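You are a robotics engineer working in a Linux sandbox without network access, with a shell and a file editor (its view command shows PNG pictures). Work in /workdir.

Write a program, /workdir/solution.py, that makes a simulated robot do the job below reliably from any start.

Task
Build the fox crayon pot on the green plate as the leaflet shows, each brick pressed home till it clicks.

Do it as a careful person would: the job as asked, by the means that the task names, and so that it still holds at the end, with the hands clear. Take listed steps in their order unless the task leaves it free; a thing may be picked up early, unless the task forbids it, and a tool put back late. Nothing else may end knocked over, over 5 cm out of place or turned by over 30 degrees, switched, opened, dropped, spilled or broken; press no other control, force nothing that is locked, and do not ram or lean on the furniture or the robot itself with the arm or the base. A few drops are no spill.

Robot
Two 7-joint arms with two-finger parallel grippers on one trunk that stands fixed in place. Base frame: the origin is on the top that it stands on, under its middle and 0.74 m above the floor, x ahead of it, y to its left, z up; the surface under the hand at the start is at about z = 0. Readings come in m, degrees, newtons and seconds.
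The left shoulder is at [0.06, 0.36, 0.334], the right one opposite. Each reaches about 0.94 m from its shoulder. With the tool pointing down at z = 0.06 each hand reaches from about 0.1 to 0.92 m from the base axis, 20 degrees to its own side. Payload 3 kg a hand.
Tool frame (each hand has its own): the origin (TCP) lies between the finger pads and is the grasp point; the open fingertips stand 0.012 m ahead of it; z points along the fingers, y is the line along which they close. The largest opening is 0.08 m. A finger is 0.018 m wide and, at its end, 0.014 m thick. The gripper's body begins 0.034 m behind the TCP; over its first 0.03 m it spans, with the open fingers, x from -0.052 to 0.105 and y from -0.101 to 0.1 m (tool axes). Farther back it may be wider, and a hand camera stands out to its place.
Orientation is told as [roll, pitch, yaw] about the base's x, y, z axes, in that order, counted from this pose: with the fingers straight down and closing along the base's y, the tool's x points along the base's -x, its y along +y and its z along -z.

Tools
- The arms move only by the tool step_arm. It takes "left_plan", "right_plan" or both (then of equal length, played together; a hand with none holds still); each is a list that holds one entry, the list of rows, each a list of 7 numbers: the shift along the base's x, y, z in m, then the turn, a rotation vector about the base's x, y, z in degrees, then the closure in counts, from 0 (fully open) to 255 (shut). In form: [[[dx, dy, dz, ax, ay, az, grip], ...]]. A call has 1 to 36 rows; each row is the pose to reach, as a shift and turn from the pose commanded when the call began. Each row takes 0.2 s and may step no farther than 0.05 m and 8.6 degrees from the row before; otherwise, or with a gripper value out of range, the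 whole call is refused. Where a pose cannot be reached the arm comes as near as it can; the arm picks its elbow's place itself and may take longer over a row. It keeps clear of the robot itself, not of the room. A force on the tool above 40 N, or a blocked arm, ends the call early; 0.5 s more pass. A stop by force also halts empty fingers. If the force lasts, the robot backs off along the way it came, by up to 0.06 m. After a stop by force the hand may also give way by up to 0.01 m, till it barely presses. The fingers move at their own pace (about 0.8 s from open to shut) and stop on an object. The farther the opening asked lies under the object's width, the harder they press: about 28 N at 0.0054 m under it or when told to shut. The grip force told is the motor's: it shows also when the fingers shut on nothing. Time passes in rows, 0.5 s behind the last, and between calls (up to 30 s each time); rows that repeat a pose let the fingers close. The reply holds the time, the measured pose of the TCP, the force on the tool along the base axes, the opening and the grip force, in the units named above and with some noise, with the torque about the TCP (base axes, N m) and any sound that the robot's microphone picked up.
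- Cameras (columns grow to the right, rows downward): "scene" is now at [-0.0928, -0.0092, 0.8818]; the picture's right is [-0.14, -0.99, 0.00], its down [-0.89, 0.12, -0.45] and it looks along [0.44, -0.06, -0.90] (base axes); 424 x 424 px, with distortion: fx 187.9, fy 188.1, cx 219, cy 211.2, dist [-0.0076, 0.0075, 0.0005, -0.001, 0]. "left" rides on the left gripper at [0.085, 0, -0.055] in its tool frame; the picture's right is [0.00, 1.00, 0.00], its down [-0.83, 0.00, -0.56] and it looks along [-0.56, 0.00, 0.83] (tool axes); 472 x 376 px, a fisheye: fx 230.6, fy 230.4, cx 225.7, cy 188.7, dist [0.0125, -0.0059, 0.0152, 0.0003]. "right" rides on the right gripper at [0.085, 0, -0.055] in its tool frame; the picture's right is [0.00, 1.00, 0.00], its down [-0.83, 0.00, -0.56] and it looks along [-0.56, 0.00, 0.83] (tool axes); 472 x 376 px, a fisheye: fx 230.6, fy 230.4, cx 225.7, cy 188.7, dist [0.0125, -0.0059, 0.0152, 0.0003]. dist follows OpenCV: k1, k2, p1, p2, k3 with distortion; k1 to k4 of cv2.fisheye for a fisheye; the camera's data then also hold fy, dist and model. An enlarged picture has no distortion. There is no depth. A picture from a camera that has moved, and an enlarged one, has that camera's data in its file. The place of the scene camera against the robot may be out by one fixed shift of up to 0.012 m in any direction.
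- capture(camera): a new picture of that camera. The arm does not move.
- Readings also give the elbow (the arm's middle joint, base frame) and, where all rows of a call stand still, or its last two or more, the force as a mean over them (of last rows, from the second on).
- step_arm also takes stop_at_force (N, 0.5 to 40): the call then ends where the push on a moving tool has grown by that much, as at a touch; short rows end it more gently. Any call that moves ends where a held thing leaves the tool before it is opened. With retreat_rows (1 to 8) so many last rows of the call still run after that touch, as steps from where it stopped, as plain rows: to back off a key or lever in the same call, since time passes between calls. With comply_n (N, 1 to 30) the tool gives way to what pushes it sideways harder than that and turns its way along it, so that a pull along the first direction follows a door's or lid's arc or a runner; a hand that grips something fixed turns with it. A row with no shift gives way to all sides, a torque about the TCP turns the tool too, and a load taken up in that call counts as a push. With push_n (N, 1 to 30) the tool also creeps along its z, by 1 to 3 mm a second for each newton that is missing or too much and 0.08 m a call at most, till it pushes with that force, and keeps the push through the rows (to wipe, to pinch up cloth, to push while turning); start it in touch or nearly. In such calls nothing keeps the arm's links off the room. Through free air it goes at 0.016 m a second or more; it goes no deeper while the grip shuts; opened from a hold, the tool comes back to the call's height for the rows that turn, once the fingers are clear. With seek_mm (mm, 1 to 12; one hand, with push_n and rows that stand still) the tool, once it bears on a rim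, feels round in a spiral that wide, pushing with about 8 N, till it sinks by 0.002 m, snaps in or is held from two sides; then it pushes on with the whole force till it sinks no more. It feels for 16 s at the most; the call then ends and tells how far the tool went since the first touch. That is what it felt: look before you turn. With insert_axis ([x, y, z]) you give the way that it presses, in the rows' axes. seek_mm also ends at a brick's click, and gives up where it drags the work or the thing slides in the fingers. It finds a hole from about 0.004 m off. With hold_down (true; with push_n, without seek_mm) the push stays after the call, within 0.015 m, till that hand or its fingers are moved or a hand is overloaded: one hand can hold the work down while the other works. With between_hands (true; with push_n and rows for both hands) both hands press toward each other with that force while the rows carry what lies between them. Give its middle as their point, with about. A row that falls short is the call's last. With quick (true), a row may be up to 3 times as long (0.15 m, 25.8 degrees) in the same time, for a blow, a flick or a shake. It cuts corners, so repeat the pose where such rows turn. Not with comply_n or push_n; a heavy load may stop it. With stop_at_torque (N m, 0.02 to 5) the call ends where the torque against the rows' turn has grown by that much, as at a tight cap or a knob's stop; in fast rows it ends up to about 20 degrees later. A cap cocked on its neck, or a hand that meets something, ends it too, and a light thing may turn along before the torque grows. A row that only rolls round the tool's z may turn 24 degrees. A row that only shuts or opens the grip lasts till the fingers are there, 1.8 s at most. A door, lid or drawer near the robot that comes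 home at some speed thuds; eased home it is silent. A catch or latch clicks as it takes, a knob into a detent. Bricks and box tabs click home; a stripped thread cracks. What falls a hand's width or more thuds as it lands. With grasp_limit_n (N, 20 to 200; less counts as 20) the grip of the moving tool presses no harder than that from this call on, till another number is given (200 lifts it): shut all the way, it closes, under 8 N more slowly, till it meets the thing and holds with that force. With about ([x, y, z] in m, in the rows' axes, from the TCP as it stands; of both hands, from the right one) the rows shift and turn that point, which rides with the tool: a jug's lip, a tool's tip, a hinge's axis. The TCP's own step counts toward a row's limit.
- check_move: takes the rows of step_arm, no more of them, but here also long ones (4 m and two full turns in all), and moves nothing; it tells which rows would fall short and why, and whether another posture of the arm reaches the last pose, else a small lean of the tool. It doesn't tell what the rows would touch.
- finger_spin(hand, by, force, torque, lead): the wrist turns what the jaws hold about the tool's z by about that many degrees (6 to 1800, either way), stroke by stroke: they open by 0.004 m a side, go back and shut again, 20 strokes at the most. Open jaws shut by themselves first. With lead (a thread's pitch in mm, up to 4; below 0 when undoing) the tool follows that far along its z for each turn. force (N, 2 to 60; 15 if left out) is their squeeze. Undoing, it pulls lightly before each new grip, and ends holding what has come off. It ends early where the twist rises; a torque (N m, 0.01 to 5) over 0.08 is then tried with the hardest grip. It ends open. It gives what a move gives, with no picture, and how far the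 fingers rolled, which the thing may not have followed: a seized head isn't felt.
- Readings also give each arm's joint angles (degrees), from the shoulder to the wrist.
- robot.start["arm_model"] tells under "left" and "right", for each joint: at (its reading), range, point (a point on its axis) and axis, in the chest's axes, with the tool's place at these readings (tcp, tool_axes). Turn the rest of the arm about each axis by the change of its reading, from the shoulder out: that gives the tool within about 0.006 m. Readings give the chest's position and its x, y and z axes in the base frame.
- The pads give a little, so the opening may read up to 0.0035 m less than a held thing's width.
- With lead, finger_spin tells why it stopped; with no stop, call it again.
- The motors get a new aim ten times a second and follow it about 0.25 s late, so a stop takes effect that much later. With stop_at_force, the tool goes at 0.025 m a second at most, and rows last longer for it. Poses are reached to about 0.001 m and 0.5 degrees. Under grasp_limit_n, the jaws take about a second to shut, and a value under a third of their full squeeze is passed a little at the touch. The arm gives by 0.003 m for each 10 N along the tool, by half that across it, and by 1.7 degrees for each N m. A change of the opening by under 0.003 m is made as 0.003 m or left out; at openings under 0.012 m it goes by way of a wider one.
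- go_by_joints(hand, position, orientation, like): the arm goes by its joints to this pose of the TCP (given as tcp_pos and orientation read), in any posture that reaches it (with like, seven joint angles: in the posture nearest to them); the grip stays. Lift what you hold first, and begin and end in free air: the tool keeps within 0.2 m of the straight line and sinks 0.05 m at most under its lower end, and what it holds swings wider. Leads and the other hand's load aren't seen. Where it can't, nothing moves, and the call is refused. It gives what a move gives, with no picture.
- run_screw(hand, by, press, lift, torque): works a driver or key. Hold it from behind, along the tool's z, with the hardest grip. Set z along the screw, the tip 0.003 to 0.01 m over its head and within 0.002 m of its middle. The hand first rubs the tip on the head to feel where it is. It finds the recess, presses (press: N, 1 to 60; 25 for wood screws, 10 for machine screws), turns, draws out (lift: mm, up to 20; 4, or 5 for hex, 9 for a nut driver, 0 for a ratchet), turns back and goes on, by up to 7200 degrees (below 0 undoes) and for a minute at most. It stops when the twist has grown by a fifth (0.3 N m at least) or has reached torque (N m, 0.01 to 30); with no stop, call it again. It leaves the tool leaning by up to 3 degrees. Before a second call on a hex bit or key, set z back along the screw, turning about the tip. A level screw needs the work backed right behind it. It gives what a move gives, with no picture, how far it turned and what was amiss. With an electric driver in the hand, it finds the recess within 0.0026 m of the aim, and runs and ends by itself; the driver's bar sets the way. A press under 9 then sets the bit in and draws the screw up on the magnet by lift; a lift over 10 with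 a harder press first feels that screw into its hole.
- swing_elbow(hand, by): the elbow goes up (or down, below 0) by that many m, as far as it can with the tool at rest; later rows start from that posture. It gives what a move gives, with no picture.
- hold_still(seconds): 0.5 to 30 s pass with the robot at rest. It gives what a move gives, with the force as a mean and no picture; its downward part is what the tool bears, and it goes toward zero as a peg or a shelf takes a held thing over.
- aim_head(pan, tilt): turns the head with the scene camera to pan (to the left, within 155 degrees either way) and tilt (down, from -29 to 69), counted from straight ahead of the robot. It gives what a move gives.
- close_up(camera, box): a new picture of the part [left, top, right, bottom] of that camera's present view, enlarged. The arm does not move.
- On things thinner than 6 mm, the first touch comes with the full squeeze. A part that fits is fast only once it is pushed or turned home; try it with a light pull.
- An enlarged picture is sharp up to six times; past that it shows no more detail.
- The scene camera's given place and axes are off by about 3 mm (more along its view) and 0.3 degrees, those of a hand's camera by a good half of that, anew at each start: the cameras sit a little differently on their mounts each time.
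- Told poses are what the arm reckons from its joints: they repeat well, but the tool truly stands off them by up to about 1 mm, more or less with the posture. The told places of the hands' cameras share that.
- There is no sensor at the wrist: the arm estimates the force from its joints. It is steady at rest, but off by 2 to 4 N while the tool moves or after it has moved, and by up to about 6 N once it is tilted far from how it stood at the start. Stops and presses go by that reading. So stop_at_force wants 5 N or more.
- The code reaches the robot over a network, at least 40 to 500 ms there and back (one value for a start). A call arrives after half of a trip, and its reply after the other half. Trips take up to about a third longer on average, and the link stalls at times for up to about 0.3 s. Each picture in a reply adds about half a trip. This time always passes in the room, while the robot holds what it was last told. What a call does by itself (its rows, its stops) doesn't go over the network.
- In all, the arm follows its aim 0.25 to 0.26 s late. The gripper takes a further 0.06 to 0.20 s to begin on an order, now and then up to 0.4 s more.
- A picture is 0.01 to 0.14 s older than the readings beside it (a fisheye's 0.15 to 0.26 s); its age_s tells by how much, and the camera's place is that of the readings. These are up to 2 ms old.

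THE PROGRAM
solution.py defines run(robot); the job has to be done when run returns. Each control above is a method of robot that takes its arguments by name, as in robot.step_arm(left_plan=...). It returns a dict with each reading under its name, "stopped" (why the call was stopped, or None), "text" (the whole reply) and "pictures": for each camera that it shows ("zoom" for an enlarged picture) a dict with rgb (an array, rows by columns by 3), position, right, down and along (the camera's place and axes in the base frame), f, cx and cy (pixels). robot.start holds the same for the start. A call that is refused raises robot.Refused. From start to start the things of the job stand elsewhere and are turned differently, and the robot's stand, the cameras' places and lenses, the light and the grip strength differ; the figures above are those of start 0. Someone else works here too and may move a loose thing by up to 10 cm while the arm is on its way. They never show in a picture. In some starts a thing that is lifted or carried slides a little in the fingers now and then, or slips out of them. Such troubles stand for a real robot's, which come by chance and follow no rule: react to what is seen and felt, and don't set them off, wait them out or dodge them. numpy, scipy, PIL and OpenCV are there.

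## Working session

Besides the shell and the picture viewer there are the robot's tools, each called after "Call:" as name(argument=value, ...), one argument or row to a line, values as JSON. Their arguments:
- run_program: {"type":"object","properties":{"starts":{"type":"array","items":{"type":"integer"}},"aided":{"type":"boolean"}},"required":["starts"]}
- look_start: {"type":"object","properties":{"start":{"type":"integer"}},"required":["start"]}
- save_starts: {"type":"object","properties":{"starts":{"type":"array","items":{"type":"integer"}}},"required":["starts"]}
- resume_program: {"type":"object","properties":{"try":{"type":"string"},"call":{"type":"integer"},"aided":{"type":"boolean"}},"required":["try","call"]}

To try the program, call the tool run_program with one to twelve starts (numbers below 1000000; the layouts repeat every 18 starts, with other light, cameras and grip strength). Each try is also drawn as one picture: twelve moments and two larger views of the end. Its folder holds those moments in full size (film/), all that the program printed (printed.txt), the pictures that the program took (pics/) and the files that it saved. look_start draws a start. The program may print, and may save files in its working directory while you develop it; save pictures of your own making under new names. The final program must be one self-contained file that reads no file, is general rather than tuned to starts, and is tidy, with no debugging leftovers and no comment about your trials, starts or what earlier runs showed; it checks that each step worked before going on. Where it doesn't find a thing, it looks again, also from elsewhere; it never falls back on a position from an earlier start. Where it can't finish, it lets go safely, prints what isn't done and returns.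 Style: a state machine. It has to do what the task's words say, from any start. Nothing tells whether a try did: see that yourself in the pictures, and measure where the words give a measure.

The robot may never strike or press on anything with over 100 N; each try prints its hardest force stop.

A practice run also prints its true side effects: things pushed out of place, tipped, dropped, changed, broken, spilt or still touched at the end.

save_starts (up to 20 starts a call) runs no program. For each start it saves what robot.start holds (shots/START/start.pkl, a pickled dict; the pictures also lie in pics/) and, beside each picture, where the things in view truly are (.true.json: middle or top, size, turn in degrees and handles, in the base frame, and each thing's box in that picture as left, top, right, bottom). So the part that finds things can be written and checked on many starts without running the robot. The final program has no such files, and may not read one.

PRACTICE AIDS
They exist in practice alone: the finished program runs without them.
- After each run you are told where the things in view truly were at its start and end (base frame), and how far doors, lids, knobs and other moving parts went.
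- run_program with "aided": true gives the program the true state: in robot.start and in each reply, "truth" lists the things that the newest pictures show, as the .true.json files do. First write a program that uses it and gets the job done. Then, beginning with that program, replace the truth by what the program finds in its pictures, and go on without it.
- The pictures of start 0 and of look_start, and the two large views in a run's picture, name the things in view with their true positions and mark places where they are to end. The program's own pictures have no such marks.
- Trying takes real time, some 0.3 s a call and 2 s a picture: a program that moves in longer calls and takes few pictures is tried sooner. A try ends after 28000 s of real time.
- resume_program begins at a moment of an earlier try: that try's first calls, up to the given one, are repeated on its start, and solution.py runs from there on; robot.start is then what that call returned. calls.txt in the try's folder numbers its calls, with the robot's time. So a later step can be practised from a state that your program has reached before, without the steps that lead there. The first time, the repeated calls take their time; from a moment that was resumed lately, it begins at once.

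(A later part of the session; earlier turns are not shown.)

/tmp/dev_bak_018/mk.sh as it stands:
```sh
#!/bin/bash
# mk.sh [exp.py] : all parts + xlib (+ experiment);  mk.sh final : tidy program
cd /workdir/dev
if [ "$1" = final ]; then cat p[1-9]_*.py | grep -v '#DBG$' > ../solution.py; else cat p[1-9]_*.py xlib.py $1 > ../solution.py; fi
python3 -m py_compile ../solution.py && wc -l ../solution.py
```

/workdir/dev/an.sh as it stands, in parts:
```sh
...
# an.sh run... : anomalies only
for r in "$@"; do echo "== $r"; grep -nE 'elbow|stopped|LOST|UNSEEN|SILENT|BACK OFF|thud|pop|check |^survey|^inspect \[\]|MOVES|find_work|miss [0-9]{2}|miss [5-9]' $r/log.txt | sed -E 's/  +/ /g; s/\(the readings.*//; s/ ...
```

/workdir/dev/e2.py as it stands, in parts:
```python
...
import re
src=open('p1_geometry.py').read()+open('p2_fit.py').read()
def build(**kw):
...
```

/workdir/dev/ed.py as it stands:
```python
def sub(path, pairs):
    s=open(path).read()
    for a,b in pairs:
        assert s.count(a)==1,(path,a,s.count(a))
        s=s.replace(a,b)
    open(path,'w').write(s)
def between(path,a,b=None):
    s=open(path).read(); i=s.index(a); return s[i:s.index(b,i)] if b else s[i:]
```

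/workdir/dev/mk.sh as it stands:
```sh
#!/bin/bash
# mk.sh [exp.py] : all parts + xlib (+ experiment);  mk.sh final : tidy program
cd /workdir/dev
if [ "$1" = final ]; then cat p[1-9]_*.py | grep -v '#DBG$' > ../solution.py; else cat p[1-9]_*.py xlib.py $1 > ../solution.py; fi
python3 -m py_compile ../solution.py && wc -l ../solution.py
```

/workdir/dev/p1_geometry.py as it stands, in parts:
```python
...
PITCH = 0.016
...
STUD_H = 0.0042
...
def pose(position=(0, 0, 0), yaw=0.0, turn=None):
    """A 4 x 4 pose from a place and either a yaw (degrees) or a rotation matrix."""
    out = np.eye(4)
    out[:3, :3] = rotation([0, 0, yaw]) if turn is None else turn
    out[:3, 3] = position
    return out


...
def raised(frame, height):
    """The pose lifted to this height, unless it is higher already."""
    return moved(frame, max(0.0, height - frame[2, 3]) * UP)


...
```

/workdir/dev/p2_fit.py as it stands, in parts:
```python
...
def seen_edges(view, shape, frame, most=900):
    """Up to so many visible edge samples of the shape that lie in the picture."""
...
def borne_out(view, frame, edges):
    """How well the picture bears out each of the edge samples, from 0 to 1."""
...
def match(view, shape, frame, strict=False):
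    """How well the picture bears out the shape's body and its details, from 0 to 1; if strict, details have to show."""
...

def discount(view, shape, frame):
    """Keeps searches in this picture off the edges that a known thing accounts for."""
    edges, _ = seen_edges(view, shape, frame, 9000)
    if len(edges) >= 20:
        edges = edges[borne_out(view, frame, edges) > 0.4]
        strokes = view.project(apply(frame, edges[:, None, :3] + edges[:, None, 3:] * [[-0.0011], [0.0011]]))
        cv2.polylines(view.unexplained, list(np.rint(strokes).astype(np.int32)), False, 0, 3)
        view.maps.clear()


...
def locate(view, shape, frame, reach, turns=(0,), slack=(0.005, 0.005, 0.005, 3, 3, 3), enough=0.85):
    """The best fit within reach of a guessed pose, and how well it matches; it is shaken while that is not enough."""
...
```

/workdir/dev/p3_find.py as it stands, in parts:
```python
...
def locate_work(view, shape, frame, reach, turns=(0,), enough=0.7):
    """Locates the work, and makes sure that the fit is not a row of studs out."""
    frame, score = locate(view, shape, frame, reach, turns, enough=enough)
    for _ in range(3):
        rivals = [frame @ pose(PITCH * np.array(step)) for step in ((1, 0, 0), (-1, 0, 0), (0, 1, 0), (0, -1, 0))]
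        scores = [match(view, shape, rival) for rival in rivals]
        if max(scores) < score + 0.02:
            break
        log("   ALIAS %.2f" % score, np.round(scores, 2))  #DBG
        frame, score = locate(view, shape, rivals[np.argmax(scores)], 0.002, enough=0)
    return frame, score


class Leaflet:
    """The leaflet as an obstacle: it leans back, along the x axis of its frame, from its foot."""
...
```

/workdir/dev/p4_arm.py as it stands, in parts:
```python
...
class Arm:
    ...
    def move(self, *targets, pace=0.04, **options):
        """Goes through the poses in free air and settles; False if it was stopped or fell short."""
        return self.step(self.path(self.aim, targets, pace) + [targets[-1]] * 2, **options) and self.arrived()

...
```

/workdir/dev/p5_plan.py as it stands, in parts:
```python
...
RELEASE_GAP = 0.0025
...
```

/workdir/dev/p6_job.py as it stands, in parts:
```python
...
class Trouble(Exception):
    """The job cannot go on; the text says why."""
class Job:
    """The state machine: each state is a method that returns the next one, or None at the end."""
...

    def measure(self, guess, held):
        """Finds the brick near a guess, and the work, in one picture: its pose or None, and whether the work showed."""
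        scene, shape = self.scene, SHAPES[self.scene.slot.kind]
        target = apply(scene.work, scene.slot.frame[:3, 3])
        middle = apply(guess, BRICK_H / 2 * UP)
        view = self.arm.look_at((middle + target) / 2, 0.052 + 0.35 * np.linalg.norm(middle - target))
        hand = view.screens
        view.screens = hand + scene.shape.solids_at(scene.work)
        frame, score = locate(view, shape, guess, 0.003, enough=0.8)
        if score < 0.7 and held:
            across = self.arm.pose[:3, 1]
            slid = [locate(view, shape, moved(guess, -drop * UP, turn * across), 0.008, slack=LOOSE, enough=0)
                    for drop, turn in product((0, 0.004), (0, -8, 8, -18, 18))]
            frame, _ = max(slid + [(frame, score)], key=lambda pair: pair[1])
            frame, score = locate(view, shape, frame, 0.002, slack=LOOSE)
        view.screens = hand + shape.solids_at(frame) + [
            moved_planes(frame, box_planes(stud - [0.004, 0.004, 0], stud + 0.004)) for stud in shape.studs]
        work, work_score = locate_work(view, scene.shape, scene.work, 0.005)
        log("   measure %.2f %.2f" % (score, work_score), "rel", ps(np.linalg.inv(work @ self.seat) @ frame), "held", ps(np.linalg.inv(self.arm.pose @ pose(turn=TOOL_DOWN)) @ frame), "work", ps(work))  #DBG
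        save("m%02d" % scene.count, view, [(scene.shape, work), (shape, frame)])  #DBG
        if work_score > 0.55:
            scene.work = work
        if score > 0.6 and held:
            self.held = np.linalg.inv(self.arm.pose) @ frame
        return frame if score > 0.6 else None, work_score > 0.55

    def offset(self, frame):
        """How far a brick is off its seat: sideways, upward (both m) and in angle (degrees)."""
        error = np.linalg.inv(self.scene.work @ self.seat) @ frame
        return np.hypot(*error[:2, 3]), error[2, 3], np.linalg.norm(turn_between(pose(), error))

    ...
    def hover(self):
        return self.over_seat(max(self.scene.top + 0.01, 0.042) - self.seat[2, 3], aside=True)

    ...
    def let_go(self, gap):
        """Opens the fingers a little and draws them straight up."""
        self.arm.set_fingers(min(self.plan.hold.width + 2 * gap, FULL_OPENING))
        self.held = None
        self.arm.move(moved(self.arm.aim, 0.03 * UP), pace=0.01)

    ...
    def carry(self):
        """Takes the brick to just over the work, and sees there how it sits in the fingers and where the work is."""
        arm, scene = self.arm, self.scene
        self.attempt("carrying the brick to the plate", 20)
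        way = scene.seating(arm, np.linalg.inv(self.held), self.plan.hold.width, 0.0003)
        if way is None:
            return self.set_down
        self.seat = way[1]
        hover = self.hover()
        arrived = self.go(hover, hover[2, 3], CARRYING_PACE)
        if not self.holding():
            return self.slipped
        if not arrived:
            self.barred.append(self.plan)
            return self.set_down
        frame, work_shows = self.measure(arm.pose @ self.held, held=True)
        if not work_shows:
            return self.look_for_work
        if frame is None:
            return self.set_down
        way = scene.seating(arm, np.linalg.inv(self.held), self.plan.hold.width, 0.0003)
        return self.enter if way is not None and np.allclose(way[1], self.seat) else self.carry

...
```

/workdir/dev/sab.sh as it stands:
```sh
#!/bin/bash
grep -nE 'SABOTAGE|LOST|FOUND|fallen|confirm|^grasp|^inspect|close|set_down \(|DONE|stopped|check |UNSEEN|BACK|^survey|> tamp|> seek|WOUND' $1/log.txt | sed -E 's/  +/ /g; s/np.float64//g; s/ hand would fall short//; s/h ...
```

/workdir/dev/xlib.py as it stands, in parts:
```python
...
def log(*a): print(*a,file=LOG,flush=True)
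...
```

Call:
run_program(
  starts=[36,37,38,39,40,41,42,43],
)

```text
start 36: the program ran to its end; ended at 1052 s after 637 calls; force stops 1, the hardest at 40 N; side effects: none; picture: runs/030_start36/film.png
truly, at the start (base frame, m): green base plate middle [0.397, -0.04, 0.005], turned -22.0 degrees; white two-by-four brick middle [0.319, -0.213, 0.018], turned 89.0 degrees; white two-by-two brick middle [0.454, -0.401, 0.018], turned -50.0 degrees; white two-by-two brick middle [0.176, -0.168, 0.012], turned -101.0 degrees; orange two-by-two brick middle [0.371, -0.302, 0.018], turned -151.0 degrees; orange two-by-four brick middle [0.461, -0.258, 0.018], turned 88.0 degrees; orange two-by-four brick middle [0.305, 0.172, 0.018], turned 92.0 degrees; orange two-by-four brick middle [0.242, -0.423, 0.018], turned 109.0 degrees; orange two-by-four brick middle [0.24, 0.287, 0.018], turned 13.0 degrees; orange two-by-four brick middle [0.222, 0.209, 0.018], turned -43.0 degrees; orange two-by-four brick middle [0.263, -0.329, 0.018], turned -27.0 degrees; black round brick middle [0.378, 0.343, 0.018], turned -86.0 degrees; orange two-by-two brick middle [0.45, 0.173, 0.018], turned -34.0 degrees; orange two-by-four brick middle [0.381, 0.117, 0.018], turned -8.0 degrees; orange two-by-four brick middle [0.38, 0.202, 0.018], turned 93.0 degrees; orange two-by-two brick middle [0.346, -0.428, 0.018], turned 178.0 degrees
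truly, at the end (base frame, m): green base plate middle [0.405, -0.04, 0.005], turned -23.0 degrees; white two-by-four brick middle [0.376, -0.027, 0.018], turned 157.0 degrees; white two-by-two brick middle [0.403, -0.004, 0.018], turned -23.0 degrees; white two-by-two brick middle [0.378, -0.063, 0.018], turned -113.0 degrees; orange two-by-two brick middle [0.432, -0.016, 0.057], turned -23.0 degrees; orange two-by-four brick middle [0.397, -0.019, 0.037], turned 67.0 degrees; orange two-by-four brick middle [0.456, -0.043, 0.018], turned 67.0 degrees; orange two-by-four brick middle [0.422, -0.081, 0.057], turned -23.0 degrees; orange two-by-four brick middle [0.456, -0.043, 0.057], turned -113.0 degrees; orange two-by-four brick middle [0.447, -0.022, 0.037], turned -23.0 degrees; orange two-by-four brick middle [0.443, -0.073, 0.037], turned 67.0 degrees; black round brick middle [0.361, -0.021, 0.037], turned -23.0 degrees; orange two-by-two brick middle [0.432, -0.016, 0.018], turned -23.0 degrees; orange two-by-four brick middle [0.422, -0.081, 0.018], turned -23.0 degrees; orange two-by-four brick middle [0.393, -0.069, 0.037], turned 157.0 degrees; orange two-by-two brick middle [0.39, -0.033, 0.057], turned -113.0 degrees
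The fox crayon pot is built.

start 37: the program ran to its end; ended at 1075 s after 683 calls; force stops 1, the hardest at 40 N; side effects: none; picture: runs/030_start37/film.png
truly, at the start (base frame, m): green base plate middle [0.278, 0.03, 0.005], turned 120.0 degrees; white two-by-four brick middle [0.353, -0.171, 0.018], turned 63.0 degrees; white two-by-two brick middle [0.472, -0.199, 0.018], turned -114.0 degrees; white two-by-two brick middle [0.169, -0.236, 0.012], turned -150.0 degrees; orange two-by-two brick middle [0.46, -0.362, 0.018], turned -63.0 degrees; orange two-by-four brick middle [0.443, -0.13, 0.018], turned 133.0 degrees; orange two-by-four brick middle [0.295, 0.184, 0.018], turned 103.0 degrees; orange two-by-four brick middle [0.348, -0.28, 0.018], turned 116.0 degrees; orange two-by-four brick middle [0.453, 0.221, 0.018], turned -84.0 degrees; orange two-by-four brick middle [0.224, 0.212, 0.018], turned 173.0 degrees; orange two-by-four brick middle [0.471, -0.277, 0.018], turned -92.0 degrees; black round brick middle [0.468, 0.347, 0.018], turned -161.0 degrees; orange two-by-two brick middle [0.287, 0.354, 0.018], turned -114.0 degrees; orange two-by-four brick middle [0.262, 0.416, 0.018], turned -174.0 degrees; orange two-by-four brick middle [0.373, 0.259, 0.018], turned 90.0 degrees; orange two-by-two brick middle [0.261, -0.363, 0.018], turned 15.0 degrees
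truly, at the end (base frame, m): green base plate middle [0.288, 0.03, 0.005], turned 119.0 degrees; white two-by-four brick middle [0.26, 0.014, 0.018], turned 29.0 degrees; white two-by-two brick middle [0.259, 0.05, 0.018], turned -151.0 degrees; white two-by-two brick middle [0.29, -0.006, 0.018], turned -61.0 degrees; orange two-by-two brick middle [0.287, 0.065, 0.018], turned -61.0 degrees; orange two-by-four brick middle [0.304, 0.002, 0.037], turned 29.0 degrees; orange two-by-four brick middle [0.332, 0.017, 0.018], turned 29.0 degrees; orange two-by-four brick middle [0.266, 0.036, 0.037], turned 119.0 degrees; orange two-by-four brick middle [0.332, 0.017, 0.057], turned -151.0 degrees; orange two-by-four brick middle [0.301, 0.073, 0.037], turned 29.0 degrees; orange two-by-four brick middle [0.338, 0.039, 0.037], turned -61.0 degrees; black round brick middle [0.246, 0.006, 0.037], turned 119.0 degrees; orange two-by-two brick middle [0.274, 0.022, 0.057], turned 29.0 degrees; orange two-by-four brick middle [0.322, 0.067, 0.057], turned 119.0 degrees; orange two-by-four brick middle [0.322, 0.067, 0.018], turned 119.0 degrees; orange two-by-two brick middle [0.287, 0.065, 0.057], turned -151.0 degrees
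The fox crayon pot is built.

start 38: the program ran to its end; ended at 169 s after 122 calls; force stops 0; side effects: none; picture: runs/030_start38/film.png
truly, at the start (base frame, m): green base plate middle [0.37, 0.087, 0.005], turned -92.0 degrees; white two-by-four brick middle [0.46, -0.097, 0.018], turned -102.0 degrees; white two-by-two brick middle [0.319, -0.31, 0.018], turned -136.0 degrees; white two-by-two brick middle [0.266, -0.033, 0.015], turned -17.0 degrees; orange two-by-two brick middle [0.389, -0.086, 0.018], turned -24.0 degrees; orange two-by-four brick middle [0.455, -0.189, 0.018], turned -69.0 degrees; orange two-by-four brick middle [0.318, 0.274, 0.018], turned -91.0 degrees; orange two-by-four brick middle [0.378, -0.175, 0.018], turned -88.0 degrees; orange two-by-four brick middle [0.235, 0.336, 0.018], turned 45.0 degrees; orange two-by-four brick middle [0.246, 0.258, 0.018], turned -164.0 degrees; orange two-by-four brick middle [0.316, -0.17, 0.018], turned -67.0 degrees; black round brick middle [0.439, 0.26, 0.018], turned 33.0 degrees; orange two-by-two brick middle [0.432, 0.325, 0.018], turned 36.0 degrees; orange two-by-four brick middle [0.304, 0.378, 0.018], turned 87.0 degrees; orange two-by-four brick middle [0.38, 0.303, 0.018], turned 93.0 degrees; orange two-by-two brick middle [0.227, -0.235, 0.018], turned 81.0 degrees
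truly, at the end (base frame, m): green base plate middle [0.209, 0.082, 0.005], turned -67.0 degrees; white two-by-four brick middle [0.18, 0.07, 0.021], turned -157.0 degrees; white two-by-two brick middle [0.319, -0.31, 0.018], turned -136.0 degrees; white two-by-two brick middle [0.266, -0.033, 0.015], turned -17.0 degrees; orange two-by-two brick middle [0.389, -0.086, 0.018], turned -24.0 degrees; orange two-by-four brick middle [0.455, -0.189, 0.018], turned -69.0 degrees; orange two-by-four brick middle [0.318, 0.274, 0.018], turned -91.0 degrees; orange two-by-four brick middle [0.378, -0.175, 0.018], turned -88.0 degrees; orange two-by-four brick middle [0.235, 0.336, 0.018], turned 45.0 degrees; orange two-by-four brick middle [0.246, 0.258, 0.018], turned -164.0 degrees; orange two-by-four brick middle [0.316, -0.17, 0.018], turned -67.0 degrees; black round brick middle [0.439, 0.26, 0.018], turned 33.0 degrees; orange two-by-two brick middle [0.432, 0.325, 0.018], turned 36.0 degrees; orange two-by-four brick middle [0.304, 0.378, 0.018], turned 87.0 degrees; orange two-by-four brick middle [0.38, 0.303, 0.018], turned 93.0 degrees; orange two-by-two brick middle [0.227, -0.235, 0.018], turned 81.0 degrees
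Stopped: the plate was not found again. Not done: step 2: white long brick at studs (4, 2), and the 19 bricks after it.

start 39: the program ran to its end; ended at 1075 s after 631 calls; force stops 1, the hardest at 50 N; side effects: none; picture: runs/030_start39/film.png
truly, at the start (base frame, m): green base plate middle [0.34, 0.167, 0.005], turned -87.0 degrees; white two-by-four brick middle [0.424, 0.014, 0.018], turned -116.0 degrees; white two-by-two brick middle [0.322, -0.001, 0.018], turned 128.0 degrees; white two-by-two brick middle [0.16, -0.022, 0.012], turned -151.0 degrees; orange two-by-two brick middle [0.318, -0.095, 0.018], turned 159.0 degrees; orange two-by-four brick middle [0.446, -0.181, 0.018], turned -31.0 degrees; orange two-by-four brick middle [0.309, 0.445, 0.018], turned 87.0 degrees; orange two-by-four brick middle [0.353, -0.161, 0.018], turned 147.0 degrees; orange two-by-four brick middle [0.205, 0.559, 0.016], turned -55.0 degrees; orange two-by-four brick middle [0.229, 0.372, 0.018], turned 5.0 degrees; orange two-by-four brick middle [0.471, -0.111, 0.018], turned 174.0 degrees; black round brick middle [0.382, 0.564, 0.018], turned 141.0 degrees; orange two-by-two brick middle [0.434, 0.325, 0.018], turned 81.0 degrees; orange two-by-four brick middle [0.329, 0.541, 0.018], turned 87.0 degrees; orange two-by-four brick middle [0.368, 0.363, 0.018], turned -104.0 degrees; orange two-by-two brick middle [0.219, -0.229, 0.018], turned -85.0 degrees
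truly, at the end (base frame, m): green base plate middle [0.344, 0.169, 0.005], turned -86.0 degrees; white two-by-four brick middle [0.312, 0.167, 0.018], turned 4.0 degrees; white two-by-two brick middle [0.326, 0.2, 0.018], turned -176.0 degrees; white two-by-two brick middle [0.33, 0.136, 0.018], turned -86.0 degrees; orange two-by-two brick middle [0.358, 0.202, 0.057], turned -86.0 degrees; orange two-by-four brick middle [0.374, 0.204, 0.037], turned 4.0 degrees; orange two-by-four brick middle [0.393, 0.157, 0.037], turned 94.0 degrees; orange two-by-four brick middle [0.346, 0.137, 0.037], turned -176.0 degrees; orange two-by-four brick middle [0.378, 0.14, 0.057], turned 4.0 degrees; orange two-by-four brick middle [0.391, 0.189, 0.057], turned -86.0 degrees; orange two-by-four brick middle [0.391, 0.189, 0.018], turned -86.0 degrees; black round brick middle [0.296, 0.166, 0.037], turned -176.0 degrees; orange two-by-two brick middle [0.358, 0.202, 0.018], turned 94.0 degrees; orange two-by-four brick middle [0.327, 0.184, 0.037], turned 94.0 degrees; orange two-by-four brick middle [0.378, 0.14, 0.018], turned 4.0 degrees; orange two-by-two brick middle [0.328, 0.168, 0.057], turned 4.0 degrees
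The fox crayon pot is built.

start 40: the program ran to its end; ended at 922 s after 628 calls; force stops 0; side effects: none; picture: runs/030_start40/film.png
truly, at the start (base frame, m): green base plate middle [0.39, -0.009, 0.005], turned 179.0 degrees; white two-by-four brick middle [0.317, -0.215, 0.018], turned 90.0 degrees; white two-by-two brick middle [0.411, -0.225, 0.018], turned 88.0 degrees; white two-by-two brick middle [0.241, -0.133, 0.015], turned 12.0 degrees; orange two-by-two brick middle [0.407, -0.172, 0.018], turned 152.0 degrees; orange two-by-four brick middle [0.345, -0.39, 0.018], turned -155.0 degrees; orange two-by-four brick middle [0.472, 0.239, 0.018], turned -128.0 degrees; orange two-by-four brick middle [0.448, -0.314, 0.018], turned 167.0 degrees; orange two-by-four brick middle [0.256, 0.265, 0.018], turned 92.0 degrees; orange two-by-four brick middle [0.239, 0.164, 0.018], turned -119.0 degrees; orange two-by-four brick middle [0.318, -0.31, 0.018], turned -89.0 degrees; black round brick middle [0.311, 0.125, 0.018], turned 136.0 degrees; orange two-by-two brick middle [0.327, 0.197, 0.018], turned -15.0 degrees; orange two-by-four brick middle [0.315, 0.33, 0.018], turned -88.0 degrees; orange two-by-four brick middle [0.394, 0.115, 0.018], turned -65.0 degrees; orange two-by-two brick middle [0.43, -0.395, 0.018], turned -84.0 degrees
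truly, at the end (base frame, m): green base plate middle [0.402, -0.004, 0.005], turned 178.0 degrees; white two-by-four brick middle [0.37, -0.003, 0.018], turned 178.0 degrees; white two-by-two brick middle [0.385, -0.035, 0.018], turned 88.0 degrees; white two-by-two brick middle [0.387, 0.029, 0.018], turned -2.0 degrees; orange two-by-two brick middle [0.419, 0.028, 0.018], turned -92.0 degrees; orange two-by-four brick middle [0.386, 0.013, 0.037], turned -92.0 degrees; orange two-by-four brick middle [0.433, -0.037, 0.057], turned 179.0 degrees; orange two-by-four brick middle [0.45, 0.011, 0.018], turned -92.0 degrees; orange two-by-four brick middle [0.45, 0.011, 0.057], turned 88.0 degrees; orange two-by-four brick middle [0.401, -0.036, 0.037], turned -2.0 degrees; orange two-by-four brick middle [0.435, 0.027, 0.037], turned -2.0 degrees; black round brick middle [0.354, -0.003, 0.037], turned -2.0 degrees; orange two-by-two brick middle [0.419, 0.028, 0.057], turned 88.0 degrees; orange two-by-four brick middle [0.449, -0.021, 0.037], turned -92.0 degrees; orange two-by-four brick middle [0.433, -0.037, 0.018], turned 178.0 degrees; orange two-by-two brick middle [0.386, -0.003, 0.057], turned -2.0 degrees
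The fox crayon pot is built.

start 41: the program ran to its end; ended at 1051 s after 645 calls; force stops 0; side effects: none; picture: runs/030_start41/film.png
truly, at the start (base frame, m): green base plate middle [0.358, -0.061, 0.005], turned -153.0 degrees; white two-by-four brick middle [0.334, -0.38, 0.018], turned -52.0 degrees; white two-by-two brick middle [0.41, -0.423, 0.018], turned -108.0 degrees; white two-by-two brick middle [0.106, -0.216, 0.012], turned 92.0 degrees; orange two-by-two brick middle [0.355, -0.222, 0.018], turned -89.0 degrees; orange two-by-four brick middle [0.214, -0.408, 0.018], turned 6.0 degrees; orange two-by-four brick middle [0.472, 0.275, 0.018], turned -82.0 degrees; orange two-by-four brick middle [0.354, -0.3, 0.018], turned -89.0 degrees; orange two-by-four brick middle [0.293, 0.224, 0.018], turned 64.0 degrees; orange two-by-four brick middle [0.21, 0.162, 0.017], turned 115.0 degrees; orange two-by-four brick middle [0.432, -0.313, 0.018], turned -112.0 degrees; black round brick middle [0.416, 0.312, 0.018], turned -160.0 degrees; orange two-by-two brick middle [0.438, 0.193, 0.018], turned 105.0 degrees; orange two-by-four brick middle [0.316, 0.33, 0.018], turned -88.0 degrees; orange two-by-four brick middle [0.306, 0.131, 0.018], turned 86.0 degrees; orange two-by-two brick middle [0.25, -0.346, 0.018], turned 66.0 degrees
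truly, at the end (base frame, m): green base plate middle [0.371, -0.067, 0.005], turned -154.0 degrees; white two-by-four brick middle [0.342, -0.082, 0.018], turned -154.0 degrees; white two-by-two brick middle [0.342, -0.046, 0.018], turned -64.0 degrees; white two-by-two brick middle [0.37, -0.103, 0.018], turned -64.0 degrees; orange two-by-two brick middle [0.371, -0.032, 0.018], turned -154.0 degrees; orange two-by-four brick middle [0.407, -0.032, 0.057], turned 116.0 degrees; orange two-by-four brick middle [0.407, -0.032, 0.018], turned -64.0 degrees; orange two-by-four brick middle [0.385, -0.096, 0.037], turned -154.0 degrees; orange two-by-four brick middle [0.385, -0.025, 0.037], turned 26.0 degrees; orange two-by-four brick middle [0.413, -0.082, 0.057], turned 26.0 degrees; orange two-by-four brick middle [0.349, -0.06, 0.037], turned -64.0 degrees; black round brick middle [0.328, -0.089, 0.037], turned 116.0 degrees; orange two-by-two brick middle [0.371, -0.032, 0.057], turned -64.0 degrees; orange two-by-four brick middle [0.421, -0.061, 0.037], turned -64.0 degrees; orange two-by-four brick middle [0.413, -0.082, 0.018], turned 26.0 degrees; orange two-by-two brick middle [0.356, -0.074, 0.057], turned -154.0 degrees
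The fox crayon pot is built.

start 42: the program ran to its end; ended at 793 s after 572 calls; force stops 4, the hardest at 52 N; side effects: none; picture: runs/030_start42/film.png
truly, at the start (base frame, m): green base plate middle [0.358, 0.159, 0.005], turned 151.0 degrees; white two-by-four brick middle [0.319, -0.013, 0.018], turned 89.0 degrees; white two-by-two brick middle [0.471, -0.048, 0.018], turned 3.0 degrees; white two-by-two brick middle [0.157, 0.061, 0.012], turned 130.0 degrees; orange two-by-two brick middle [0.466, 0.003, 0.018], turned -179.0 degrees; orange two-by-four brick middle [0.422, -0.227, 0.018], turned 113.0 degrees; orange two-by-four brick middle [0.261, 0.329, 0.018], turned 176.0 degrees; orange two-by-four brick middle [0.378, -0.075, 0.018], turned -88.0 degrees; orange two-by-four brick middle [0.229, 0.482, 0.018], turned 48.0 degrees; orange two-by-four brick middle [0.234, 0.394, 0.018], turned 146.0 degrees; orange two-by-four brick middle [0.369, -0.145, 0.018], turned 166.0 degrees; black round brick middle [0.379, 0.549, 0.018], turned -88.0 degrees; orange two-by-two brick middle [0.469, 0.32, 0.018], turned 159.0 degrees; orange two-by-four brick middle [0.316, 0.538, 0.018], turned -90.0 degrees; orange two-by-four brick middle [0.397, 0.363, 0.018], turned -27.0 degrees; orange two-by-two brick middle [0.219, -0.211, 0.018], turned 161.0 degrees
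truly, at the end (base frame, m): green base plate middle [0.371, 0.161, 0.005], turned 151.0 degrees; white two-by-four brick middle [0.343, 0.176, 0.018], turned 151.0 degrees; white two-by-two brick middle [0.341, 0.14, 0.018], turned -119.0 degrees; white two-by-two brick middle [0.372, 0.196, 0.018], turned 151.0 degrees; orange two-by-two brick middle [0.4, 0.181, 0.057], turned -29.0 degrees; orange two-by-four brick middle [0.414, 0.173, 0.037], turned 151.0 degrees; orange two-by-four brick middle [0.405, 0.123, 0.037], turned -119.0 degrees; orange two-by-four brick middle [0.421, 0.151, 0.018], turned -119.0 degrees; orange two-by-four brick middle [0.383, 0.117, 0.057], turned -29.0 degrees; orange two-by-four brick middle [0.421, 0.151, 0.057], turned 61.0 degrees; orange two-by-four brick middle [0.355, 0.133, 0.037], turned 151.0 degrees; black round brick middle [0.329, 0.184, 0.037], turned -119.0 degrees; orange two-by-two brick middle [0.4, 0.181, 0.018], turned 151.0 degrees; orange two-by-four brick middle [0.365, 0.182, 0.037], turned -119.0 degrees; orange two-by-four brick middle [0.383, 0.117, 0.018], turned -29.0 degrees; orange two-by-two brick middle [0.357, 0.168, 0.057], turned -119.0 degrees
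The fox crayon pot is built.

start 43: the program ran to its end; ended at 931 s after 622 calls; force stops 0; side effects: none; picture: runs/030_start43/film.png
truly, at the start (base frame, m): green base plate middle [0.362, 0.021, 0.005], turned 111.0 degrees; white two-by-four brick middle [0.319, -0.194, 0.018], turned 146.0 degrees; white two-by-two brick middle [0.307, -0.285, 0.018], turned 8.0 degrees; white two-by-two brick middle [0.174, -0.148, 0.012], turned 107.0 degrees; orange two-by-two brick middle [0.389, -0.146, 0.018], turned 85.0 degrees; orange two-by-four brick middle [0.438, -0.215, 0.018], turned 86.0 degrees; orange two-by-four brick middle [0.343, 0.277, 0.018], turned 125.0 degrees; orange two-by-four brick middle [0.453, -0.369, 0.018], turned -71.0 degrees; orange two-by-four brick middle [0.439, 0.26, 0.018], turned -160.0 degrees; orange two-by-four brick middle [0.251, 0.303, 0.018], turned -114.0 degrees; orange two-by-four brick middle [0.378, -0.322, 0.018], turned -74.0 degrees; black round brick middle [0.394, 0.404, 0.018], turned 18.0 degrees; orange two-by-two brick middle [0.253, 0.216, 0.018], turned 15.0 degrees; orange two-by-four brick middle [0.319, 0.381, 0.018], turned -91.0 degrees; orange two-by-four brick middle [0.404, 0.164, 0.018], turned 110.0 degrees; orange two-by-two brick middle [0.218, -0.33, 0.018], turned 3.0 degrees
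truly, at the end (base frame, m): green base plate middle [0.373, 0.023, 0.005], turned 111.0 degrees; white two-by-four brick middle [0.343, 0.012, 0.018], turned 21.0 degrees; white two-by-two brick middle [0.37, -0.012, 0.018], turned 111.0 degrees; white two-by-two brick middle [0.347, 0.047, 0.018], turned -159.0 degrees; orange two-by-two brick middle [0.377, 0.059, 0.018], turned 21.0 degrees; orange two-by-four brick middle [0.413, 0.055, 0.018], turned 111.0 degrees; orange two-by-four brick middle [0.353, 0.032, 0.037], turned 111.0 degrees; orange two-by-four brick middle [0.424, 0.025, 0.037], turned -69.0 degrees; orange two-by-four brick middle [0.392, 0.064, 0.037], turned 21.0 degrees; orange two-by-four brick middle [0.413, 0.055, 0.057], turned -69.0 degrees; orange two-by-four brick middle [0.385, -0.007, 0.037], turned -159.0 degrees; black round brick middle [0.329, 0.006, 0.037], turned -69.0 degrees; orange two-by-two brick middle [0.377, 0.059, 0.057], turned -69.0 degrees; orange two-by-four brick middle [0.415, 0.005, 0.057], turned -159.0 degrees; orange two-by-four brick middle [0.415, 0.005, 0.018], turned 21.0 degrees; orange two-by-two brick middle [0.358, 0.017, 0.057], turned 111.0 degrees
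The fox crayon pot is built.
```

```bash
cd /workdir; grep -vE "joints|^> choose|^    [a-z]" runs/030_start38/log.txt | sed -E 's/  +/ /g; s/np.float64//g' | cut -c1-200 | tail -42; ls runs/030_start38/*.jpg | tail -14 | xargs -n1 basename | tr '\n' ' '; for r in 36 37 39 42; do echo == $r; grep -B4 "limit at" runs/030_start$r/log.txt | grep -E "limit|^>|measure" | sed -E 's/  +/ /g; s/\(the readings.*//; s/held .*//; s/the force on the tool passed its//' | cut -c1-150; done
```

```text
mount [ 5.17 -0.84 -2.62 369.02 87.34]
> survey 61s
 elbow right [-0.0149, -0.4359, 0.6429] [0.3595, -0.3342, 0.2999]
survey [('blackround', 1), ('blueround', 2), ('brownslope', 2), ('orangelong', 8), ('orangesquare', 3), ('whitelong', 1), ('whiteround', 1), ('whitesquare', 2)]
> inspect 150s
inspect [('white', 'long', '(460.10 -96.49 5.95) y77.94 t(-0.42 0.18)', (0.94))]
> grasp 160s
grasp left builds white long hold (0.00 0.00 20.20) y-90.00 t(0.00 0.00) w 63.7 open 72.7 stretch 0.527 wind 82
 close (460.26 -96.66 5.83) y77.94 t(-0.40 0.13) 0.94 [ 0.2 -0.2 -0.1]
> carry 174s
 measure 0.85 0.89 rel (-0.76 -0.37 36.10) y0.67 t(-0.10 -0.21) held (0.26 0.01 -19.47) y90.03 t(-0.27 0.11) work (369.50 87.02 0.27) y-91.84 t(0.12 0.18)
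> enter 186s
 ALIAS 0.92 [0.51 0.94 0.57 0.46]
 measure 0.87 0.95 rel (0.02 -16.02 7.68) y0.13 t(0.04 -0.03) held (0.25 -0.10 -19.85) y90.02 t(-0.39 0.12) work (370.00 103.02 -0.06) y-91.81 t(-0.01 0.12)
> back_off 193s
 BACK OFF
 ALIAS 0.86 [0.89 0.87 0.44 0.38]
 measure 0.85 0.89 rel (-0.49 -0.17 15.60) y0.14 t(-0.05 -0.06) held (0.05 -0.10 -19.55) y90.01 t(-0.40 0.11) work (369.69 87.22 0.41) y-91.82 t(0.06 0.16)
> carry 201s
 ALIAS 0.81 [0.86 0.77 0.33 0.39]
 measure 0.86 0.89 rel (-0.14 15.69 35.23) y0.11 t(-0.10 -0.22) held (0.29 -0.12 -19.29) y90.02 t(-0.31 0.10) work (369.47 86.86 0.39) y-91.79 t(0.11 0.23)
> enter 207s
 measure 0.86 0.93 rel (-0.31 -0.65 7.66) y-0.28 t(-0.11 0.42) held (-0.31 0.06 -19.78) y90.14 t(-0.36 0.04) work (369.77 87.50 0.09) y-91.78 t(-0.05 0.04)
 135.2 left [0.3378, 0.0881, 0.0293] miss 2.6 F [0.1, 0.7, 5.2] w 0.0628 
 ALIAS 0.88 [0.52 0.93 0.63 0.54]
 measure 0.87 0.94 rel (-0.03 -16.42 3.08) y-0.02 t(0.07 0.03) held (0.43 -0.03 -19.63) y89.99 t(-0.44 0.11) work (370.41 103.00 0.18) y-92.09 t(-0.05 0.12)
> back_off 220s
 BACK OFF
 measure 0.87 0.91 rel (-0.02 -16.40 3.03) y-0.01 t(0.06 -0.03) held (0.05 -0.26 -19.57) y90.07 t(-0.39 0.13) work (370.14 103.15 7.72) y-92.12 t(0.07 0.12)
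> carry 231s
 measure 0.87 0.25 rel (-1.50 -5.61 35.64) y0.46 t(-0.31 -0.83) held (0.17 -0.17 -19.78) y90.01 t(-0.39 0.15) work (372.09 107.13 -0.27) y-92.65 t(0.50 0.90)
> look_for_work 236s
ERROR Traceback (most recent call last):
 File "solution.py", line 2020, in run
 ~~~~~^^
 File "solution.py", line 1898, in look_for_work
<run_path>.Trouble: the plate was not found again

> give_up 259s
set_down (180.00 70.00 7.00) y22.49 t(0.00 -0.00)
 160.0 left [0.1799, 0.0701, 0.029] miss 0.0 F [1.2, -0.4, -0.5] w 0.0628 stopped in row 5 (left hand): the force on the tool changed by as much as was asked; the commanded pose now lies on the row's 
 elbow left [-0.049, 0.4518, 0.6279] [0.1801, 0.0704, 0.2599]
001_work.jpg 002_leaflet.jpg 003_i00.jpg 004_g00.jpg 005_m00.jpg 006_m00.jpg 007_m00.jpg 008_m00.jpg 009_m00.jpg 010_m00.jpg 011_m00.jpg 012_m00.jpg == 36
> verify 1129s
 measure 0.89 0.80 rel (-0.11 0.04 1.81) y-0.06 t(-3.42 0.08) 
> tamp 1130s
 650.3 right [0.4224, -0.0815, 0.0807] miss 0.0 F [1.7, -0.2, 1.4] w 0.01 click stopped in row 5 (right hand):  limit at 40 N 
== 37
> enter 185s
 measure 0.89 0.91 rel (-0.00 0.30 7.32) y-0.21 t(0.18 -0.04) 
 measure 0.89 0.91 rel (-0.44 -0.05 2.90) y0.05 t(0.14 -0.05) 
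> press 199s
 119.2 left [0.2513, 0.0136, 0.0262] miss 0.0 F [-0.3, -0.7, -2.5] w 0.0307 click stopped in row 6 (left hand):  limit at 40 N 
== 39
 measure 0.80 0.82 rel (1.67 1.26 7.63) y0.02 t(-0.33 0.18) 
 measure 0.78 0.83 rel (-0.09 -0.42 1.69) y-0.30 t(0.63 -0.05) 
> press 968s
 573.8 left [0.2953, 0.1628, 0.0451] miss 0.0 F [-0.1, 0.1, -0.8] w 0.0304 click stopped in row 5 (left hand):  limit at 50 N 
== 42
 measure 0.84 0.88 rel (1.61 -1.52 7.87) y-0.25 t(-0.21 -0.10) 
 measure 0.85 0.88 rel (0.08 -0.31 2.82) y0.06 t(-0.11 0.26) 
> press 336s
 194.5 left [0.3894, 0.1793, 0.0256] miss 0.0 F [0.1, 0.5, -0.8] w 0.0307 click stopped in row 5 (left hand):  limit at 40 N 
 measure 0.89 0.81 rel (1.47 0.44 7.07) y-0.16 t(0.09 -0.31) 
 measure 0.89 0.82 rel (-0.76 -0.01 2.08) y-0.02 t(0.44 0.38) 
> press 1091s
 578.3 left [0.3449, 0.172, 0.0643] miss 0.0 F [-0.9, 0.2, 0.3] w 0.0305 click stopped in row 5 (left hand):  limit at 40 N 
 measure 0.82 0.76 rel (-0.13 0.02 7.95) y0.28 t(0.26 0.04) 
 measure 0.83 0.78 rel (0.18 0.16 1.96) y0.66 t(-0.33 -0.15) 
> press 1317s
 702.4 left [0.3717, 0.2012, 0.0834] miss 0.0 F [-0.4, 0.4, -0.5] w 0.0305 click stopped in row 7 (left hand):  limit at 40 N 
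 measure 0.85 0.80 rel (-0.06 0.22 7.83) y-1.15 t(-0.33 -0.84) 
 measure 0.85 0.82 rel (-0.37 -0.02 1.66) y-0.07 t(-0.28 0.48) 
> press 1409s
 746.6 left [0.3378, 0.1361, 0.0835] miss 0.0 F [0.5, 1.2, -1.3] w 0.0307 click stopped in row 5 (left hand):  limit at 52 N 
```

```bash
cd /workdir/runs/030_start38; python3 -c "
import cv2,numpy as np
a=[cv2.resize(cv2.imread(f),(520,430)) for f in ('005_m00.jpg','006_m00.jpg')]
cv2.imwrite('/tmp/m.png',np.hstack(a))"
```

```text
(no output)
```

View /tmp/m.png

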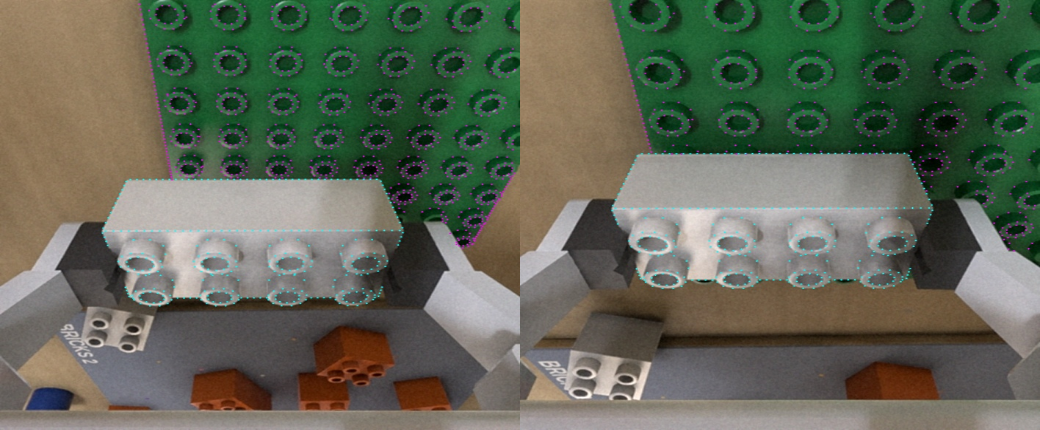

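```bash
cd /workdir/dev; python3 - <<'E'
from ed import *
sub('p2_fit.py',[('''def discount(view, shape, frame):''','''def evidence(view, shape, frame):
    """By how much the edge samples that the picture bears out outweigh those that it belies; hidden ones count nil."""
    edges, _ = seen_edges(view, shape, frame, 9000)
    return (borne_out(view, frame, edges) - 0.4).sum() if len(edges) else 0.0


def discount(view, shape, frame):''')])
sub('p3_find.py',[(between('p3_find.py','        scores = [match(view, shape, rival)','    return frame, score\n\n\nclass Leaflet'),
'''        gains = np.array([evidence(view, shape, rival) for rival in rivals]) - evidence(view, shape, frame)
        log("      gains %.2f" % score, np.round(gains).astype(int).tolist())  #DBG
        if gains.max() < 25:
            break
        log("   ALIAS %.2f" % score, np.round(gains))  #DBG
        frame, score = locate(view, shape, rivals[gains.argmax()], 0.002, enough=0)
''')])
sub('p6_job.py',[
("    def measure(self, guess, held):","    def measure(self, guess, held, radius=0.052):"),
("0.052 + 0.35 * np.linalg.norm(middle - target))","radius + 0.35 * np.linalg.norm(middle - target))"),
("""        frame, work_shows = self.measure(arm.pose @ self.held, held=True)
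        if not work_shows:
            return self.look_for_work
""","""        frame, work_shows = self.measure(arm.pose @ self.held, held=True, radius=0.052 if scene.count else 0.1)
        if not work_shows:
            return self.look_for_work
"""),
])
E
cat exp_plate.py; grep -n "def back_off" -A24 p6_job.py
```

```text
_carry = Job.carry
_done = set()
def carry(self):
    scene = self.scene
    if scene.count not in _done and scene.count in (0, 1, 4, 8, 12, 16, 19):
        _done.add(scene.count)
        rng = np.random.default_rng(int(abs(scene.middle_y) * 1e5) + scene.count)
        r = rng.integers(-2, 3, 2) * PITCH * (1 + (scene.count > 10))
        scene.work = scene.work @ pose((*r, 0)); scene.work[0, 3] = min(scene.work[0, 3], 0.42)
        log("SABOTAGE plate", scene.count, r, ps(scene.work))
    return _carry(self)
Job.carry = carry
_inspect = Job.inspect
def inspect(self):
    scene = self.scene
    if scene.count not in _done and scene.count in (2, 6, 10, 14):
        _done.add(scene.count)
        rng = np.random.default_rng(int(abs(scene.middle_y) * 1e5) + scene.count)
        a = rng.uniform(2.2, 4.1); r = rng.choice([0.016, 0.03, 0.06, 0.1])
        scene.work = moved(scene.work, (r * np.cos(a), r * np.sin(a), 0))
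        log("SABOTAGE plate early", scene.count, r, ps(scene.work))
    return _inspect(self)
Job.inspect = inspect

534:    def back_off(self):
535-        """Lifts the brick off the work. Should the work come along, the brick sits on its studs after all."""
536-        arm, scene = self.arm, self.scene
537-        log("   BACK OFF")  #DBG
538-        if not self.holding():
539-            return self.slipped
540-        low, work = arm.pose, scene.work
541-        arm.move(moved(low, 0.008 * UP), pace=0.003)
542-        scene.work = moved(work, 0.004 * UP)
543-        frame, work_shows = self.measure(arm.pose @ self.held, held=True)
544-        hangs = (frame is not None and work_shows
545-                 and self.offset(frame)[0] < 0.0015 and self.offset(frame)[1] < STUD_H + 0.001)
546-        scene.work = work
547-        if hangs:
548-            arm.move(low, pace=0.003)
549-            self.measure(arm.pose @ self.held, held=True)
550-            return self.press
551-        arm.move(raised(arm.aim, self.hover()[2, 3]), pace=0.01)
552-        return self.carry if self.holding() else self.slipped
553-
554-    def press(self):
555-        """Presses the brick home while it is held, if the fingers have room for that, and lets it go."""
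556-        arm = self.arm
557-        way = self.scene.seating(arm, np.linalg.inv(self.held), self.plan.hold.width, 0.0003)
558-        if way is not None and way[2] and not self.clicked():
```

```bash
cd /workdir/dev; python3 - <<'E'
from ed import *
sub('p6_job.py',[(between('p6_job.py','        hangs = (frame is not None and work_shows','        arm.move(raised(arm.aim, self.hover()[2, 3])'),
'''        hangs = frame is not None and work_shows and self.offset(frame)[1] < STUD_H + 0.001
        astray = hangs and self.offset(frame)[0] > PITCH / 2
        scene.work = work
        if hangs:
            arm.move(low, pace=0.003)
            if astray:
                self.let_go(RELEASE_GAP)
                raise Trouble("a brick has caught on the wrong studs")
            self.measure(arm.pose @ self.held, held=True)
            return self.press
''')])
E
cat > exp_alias.py <<'E'

_carry = Job.carry
_done = Counter()
_truth = {}
def carry(self):
    scene = self.scene
    if scene.count > 3:
        raise Trouble("end of test")
    steps = [(1, 0), (0, 1), (-1, 0), (0, -1), (0, 0)]
    if scene.count not in _truth:
        _truth[scene.count] = scene.work.copy()
    if _done[scene.count] < 5 and scene.count < 3:
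        r = np.array(steps[_done[scene.count]]) * PITCH
        _done[scene.count] += 1
        scene.work = _truth[scene.count] @ pose((*r, 0))
        log("SABOTAGE plate", scene.count, r)
        out = _carry(self)
        log("RESULT", out.__name__, np.round((np.linalg.inv(_truth[scene.count]) @ scene.work)[:2, 3] * 1000))
        return self.carry if _done[scene.count] < 5 and out in (self.enter, self.carry) else out
    return _carry(self)
Job.carry = carry
E
./mk.sh exp_alias.py
```

```text
2079 ../solution.py
```

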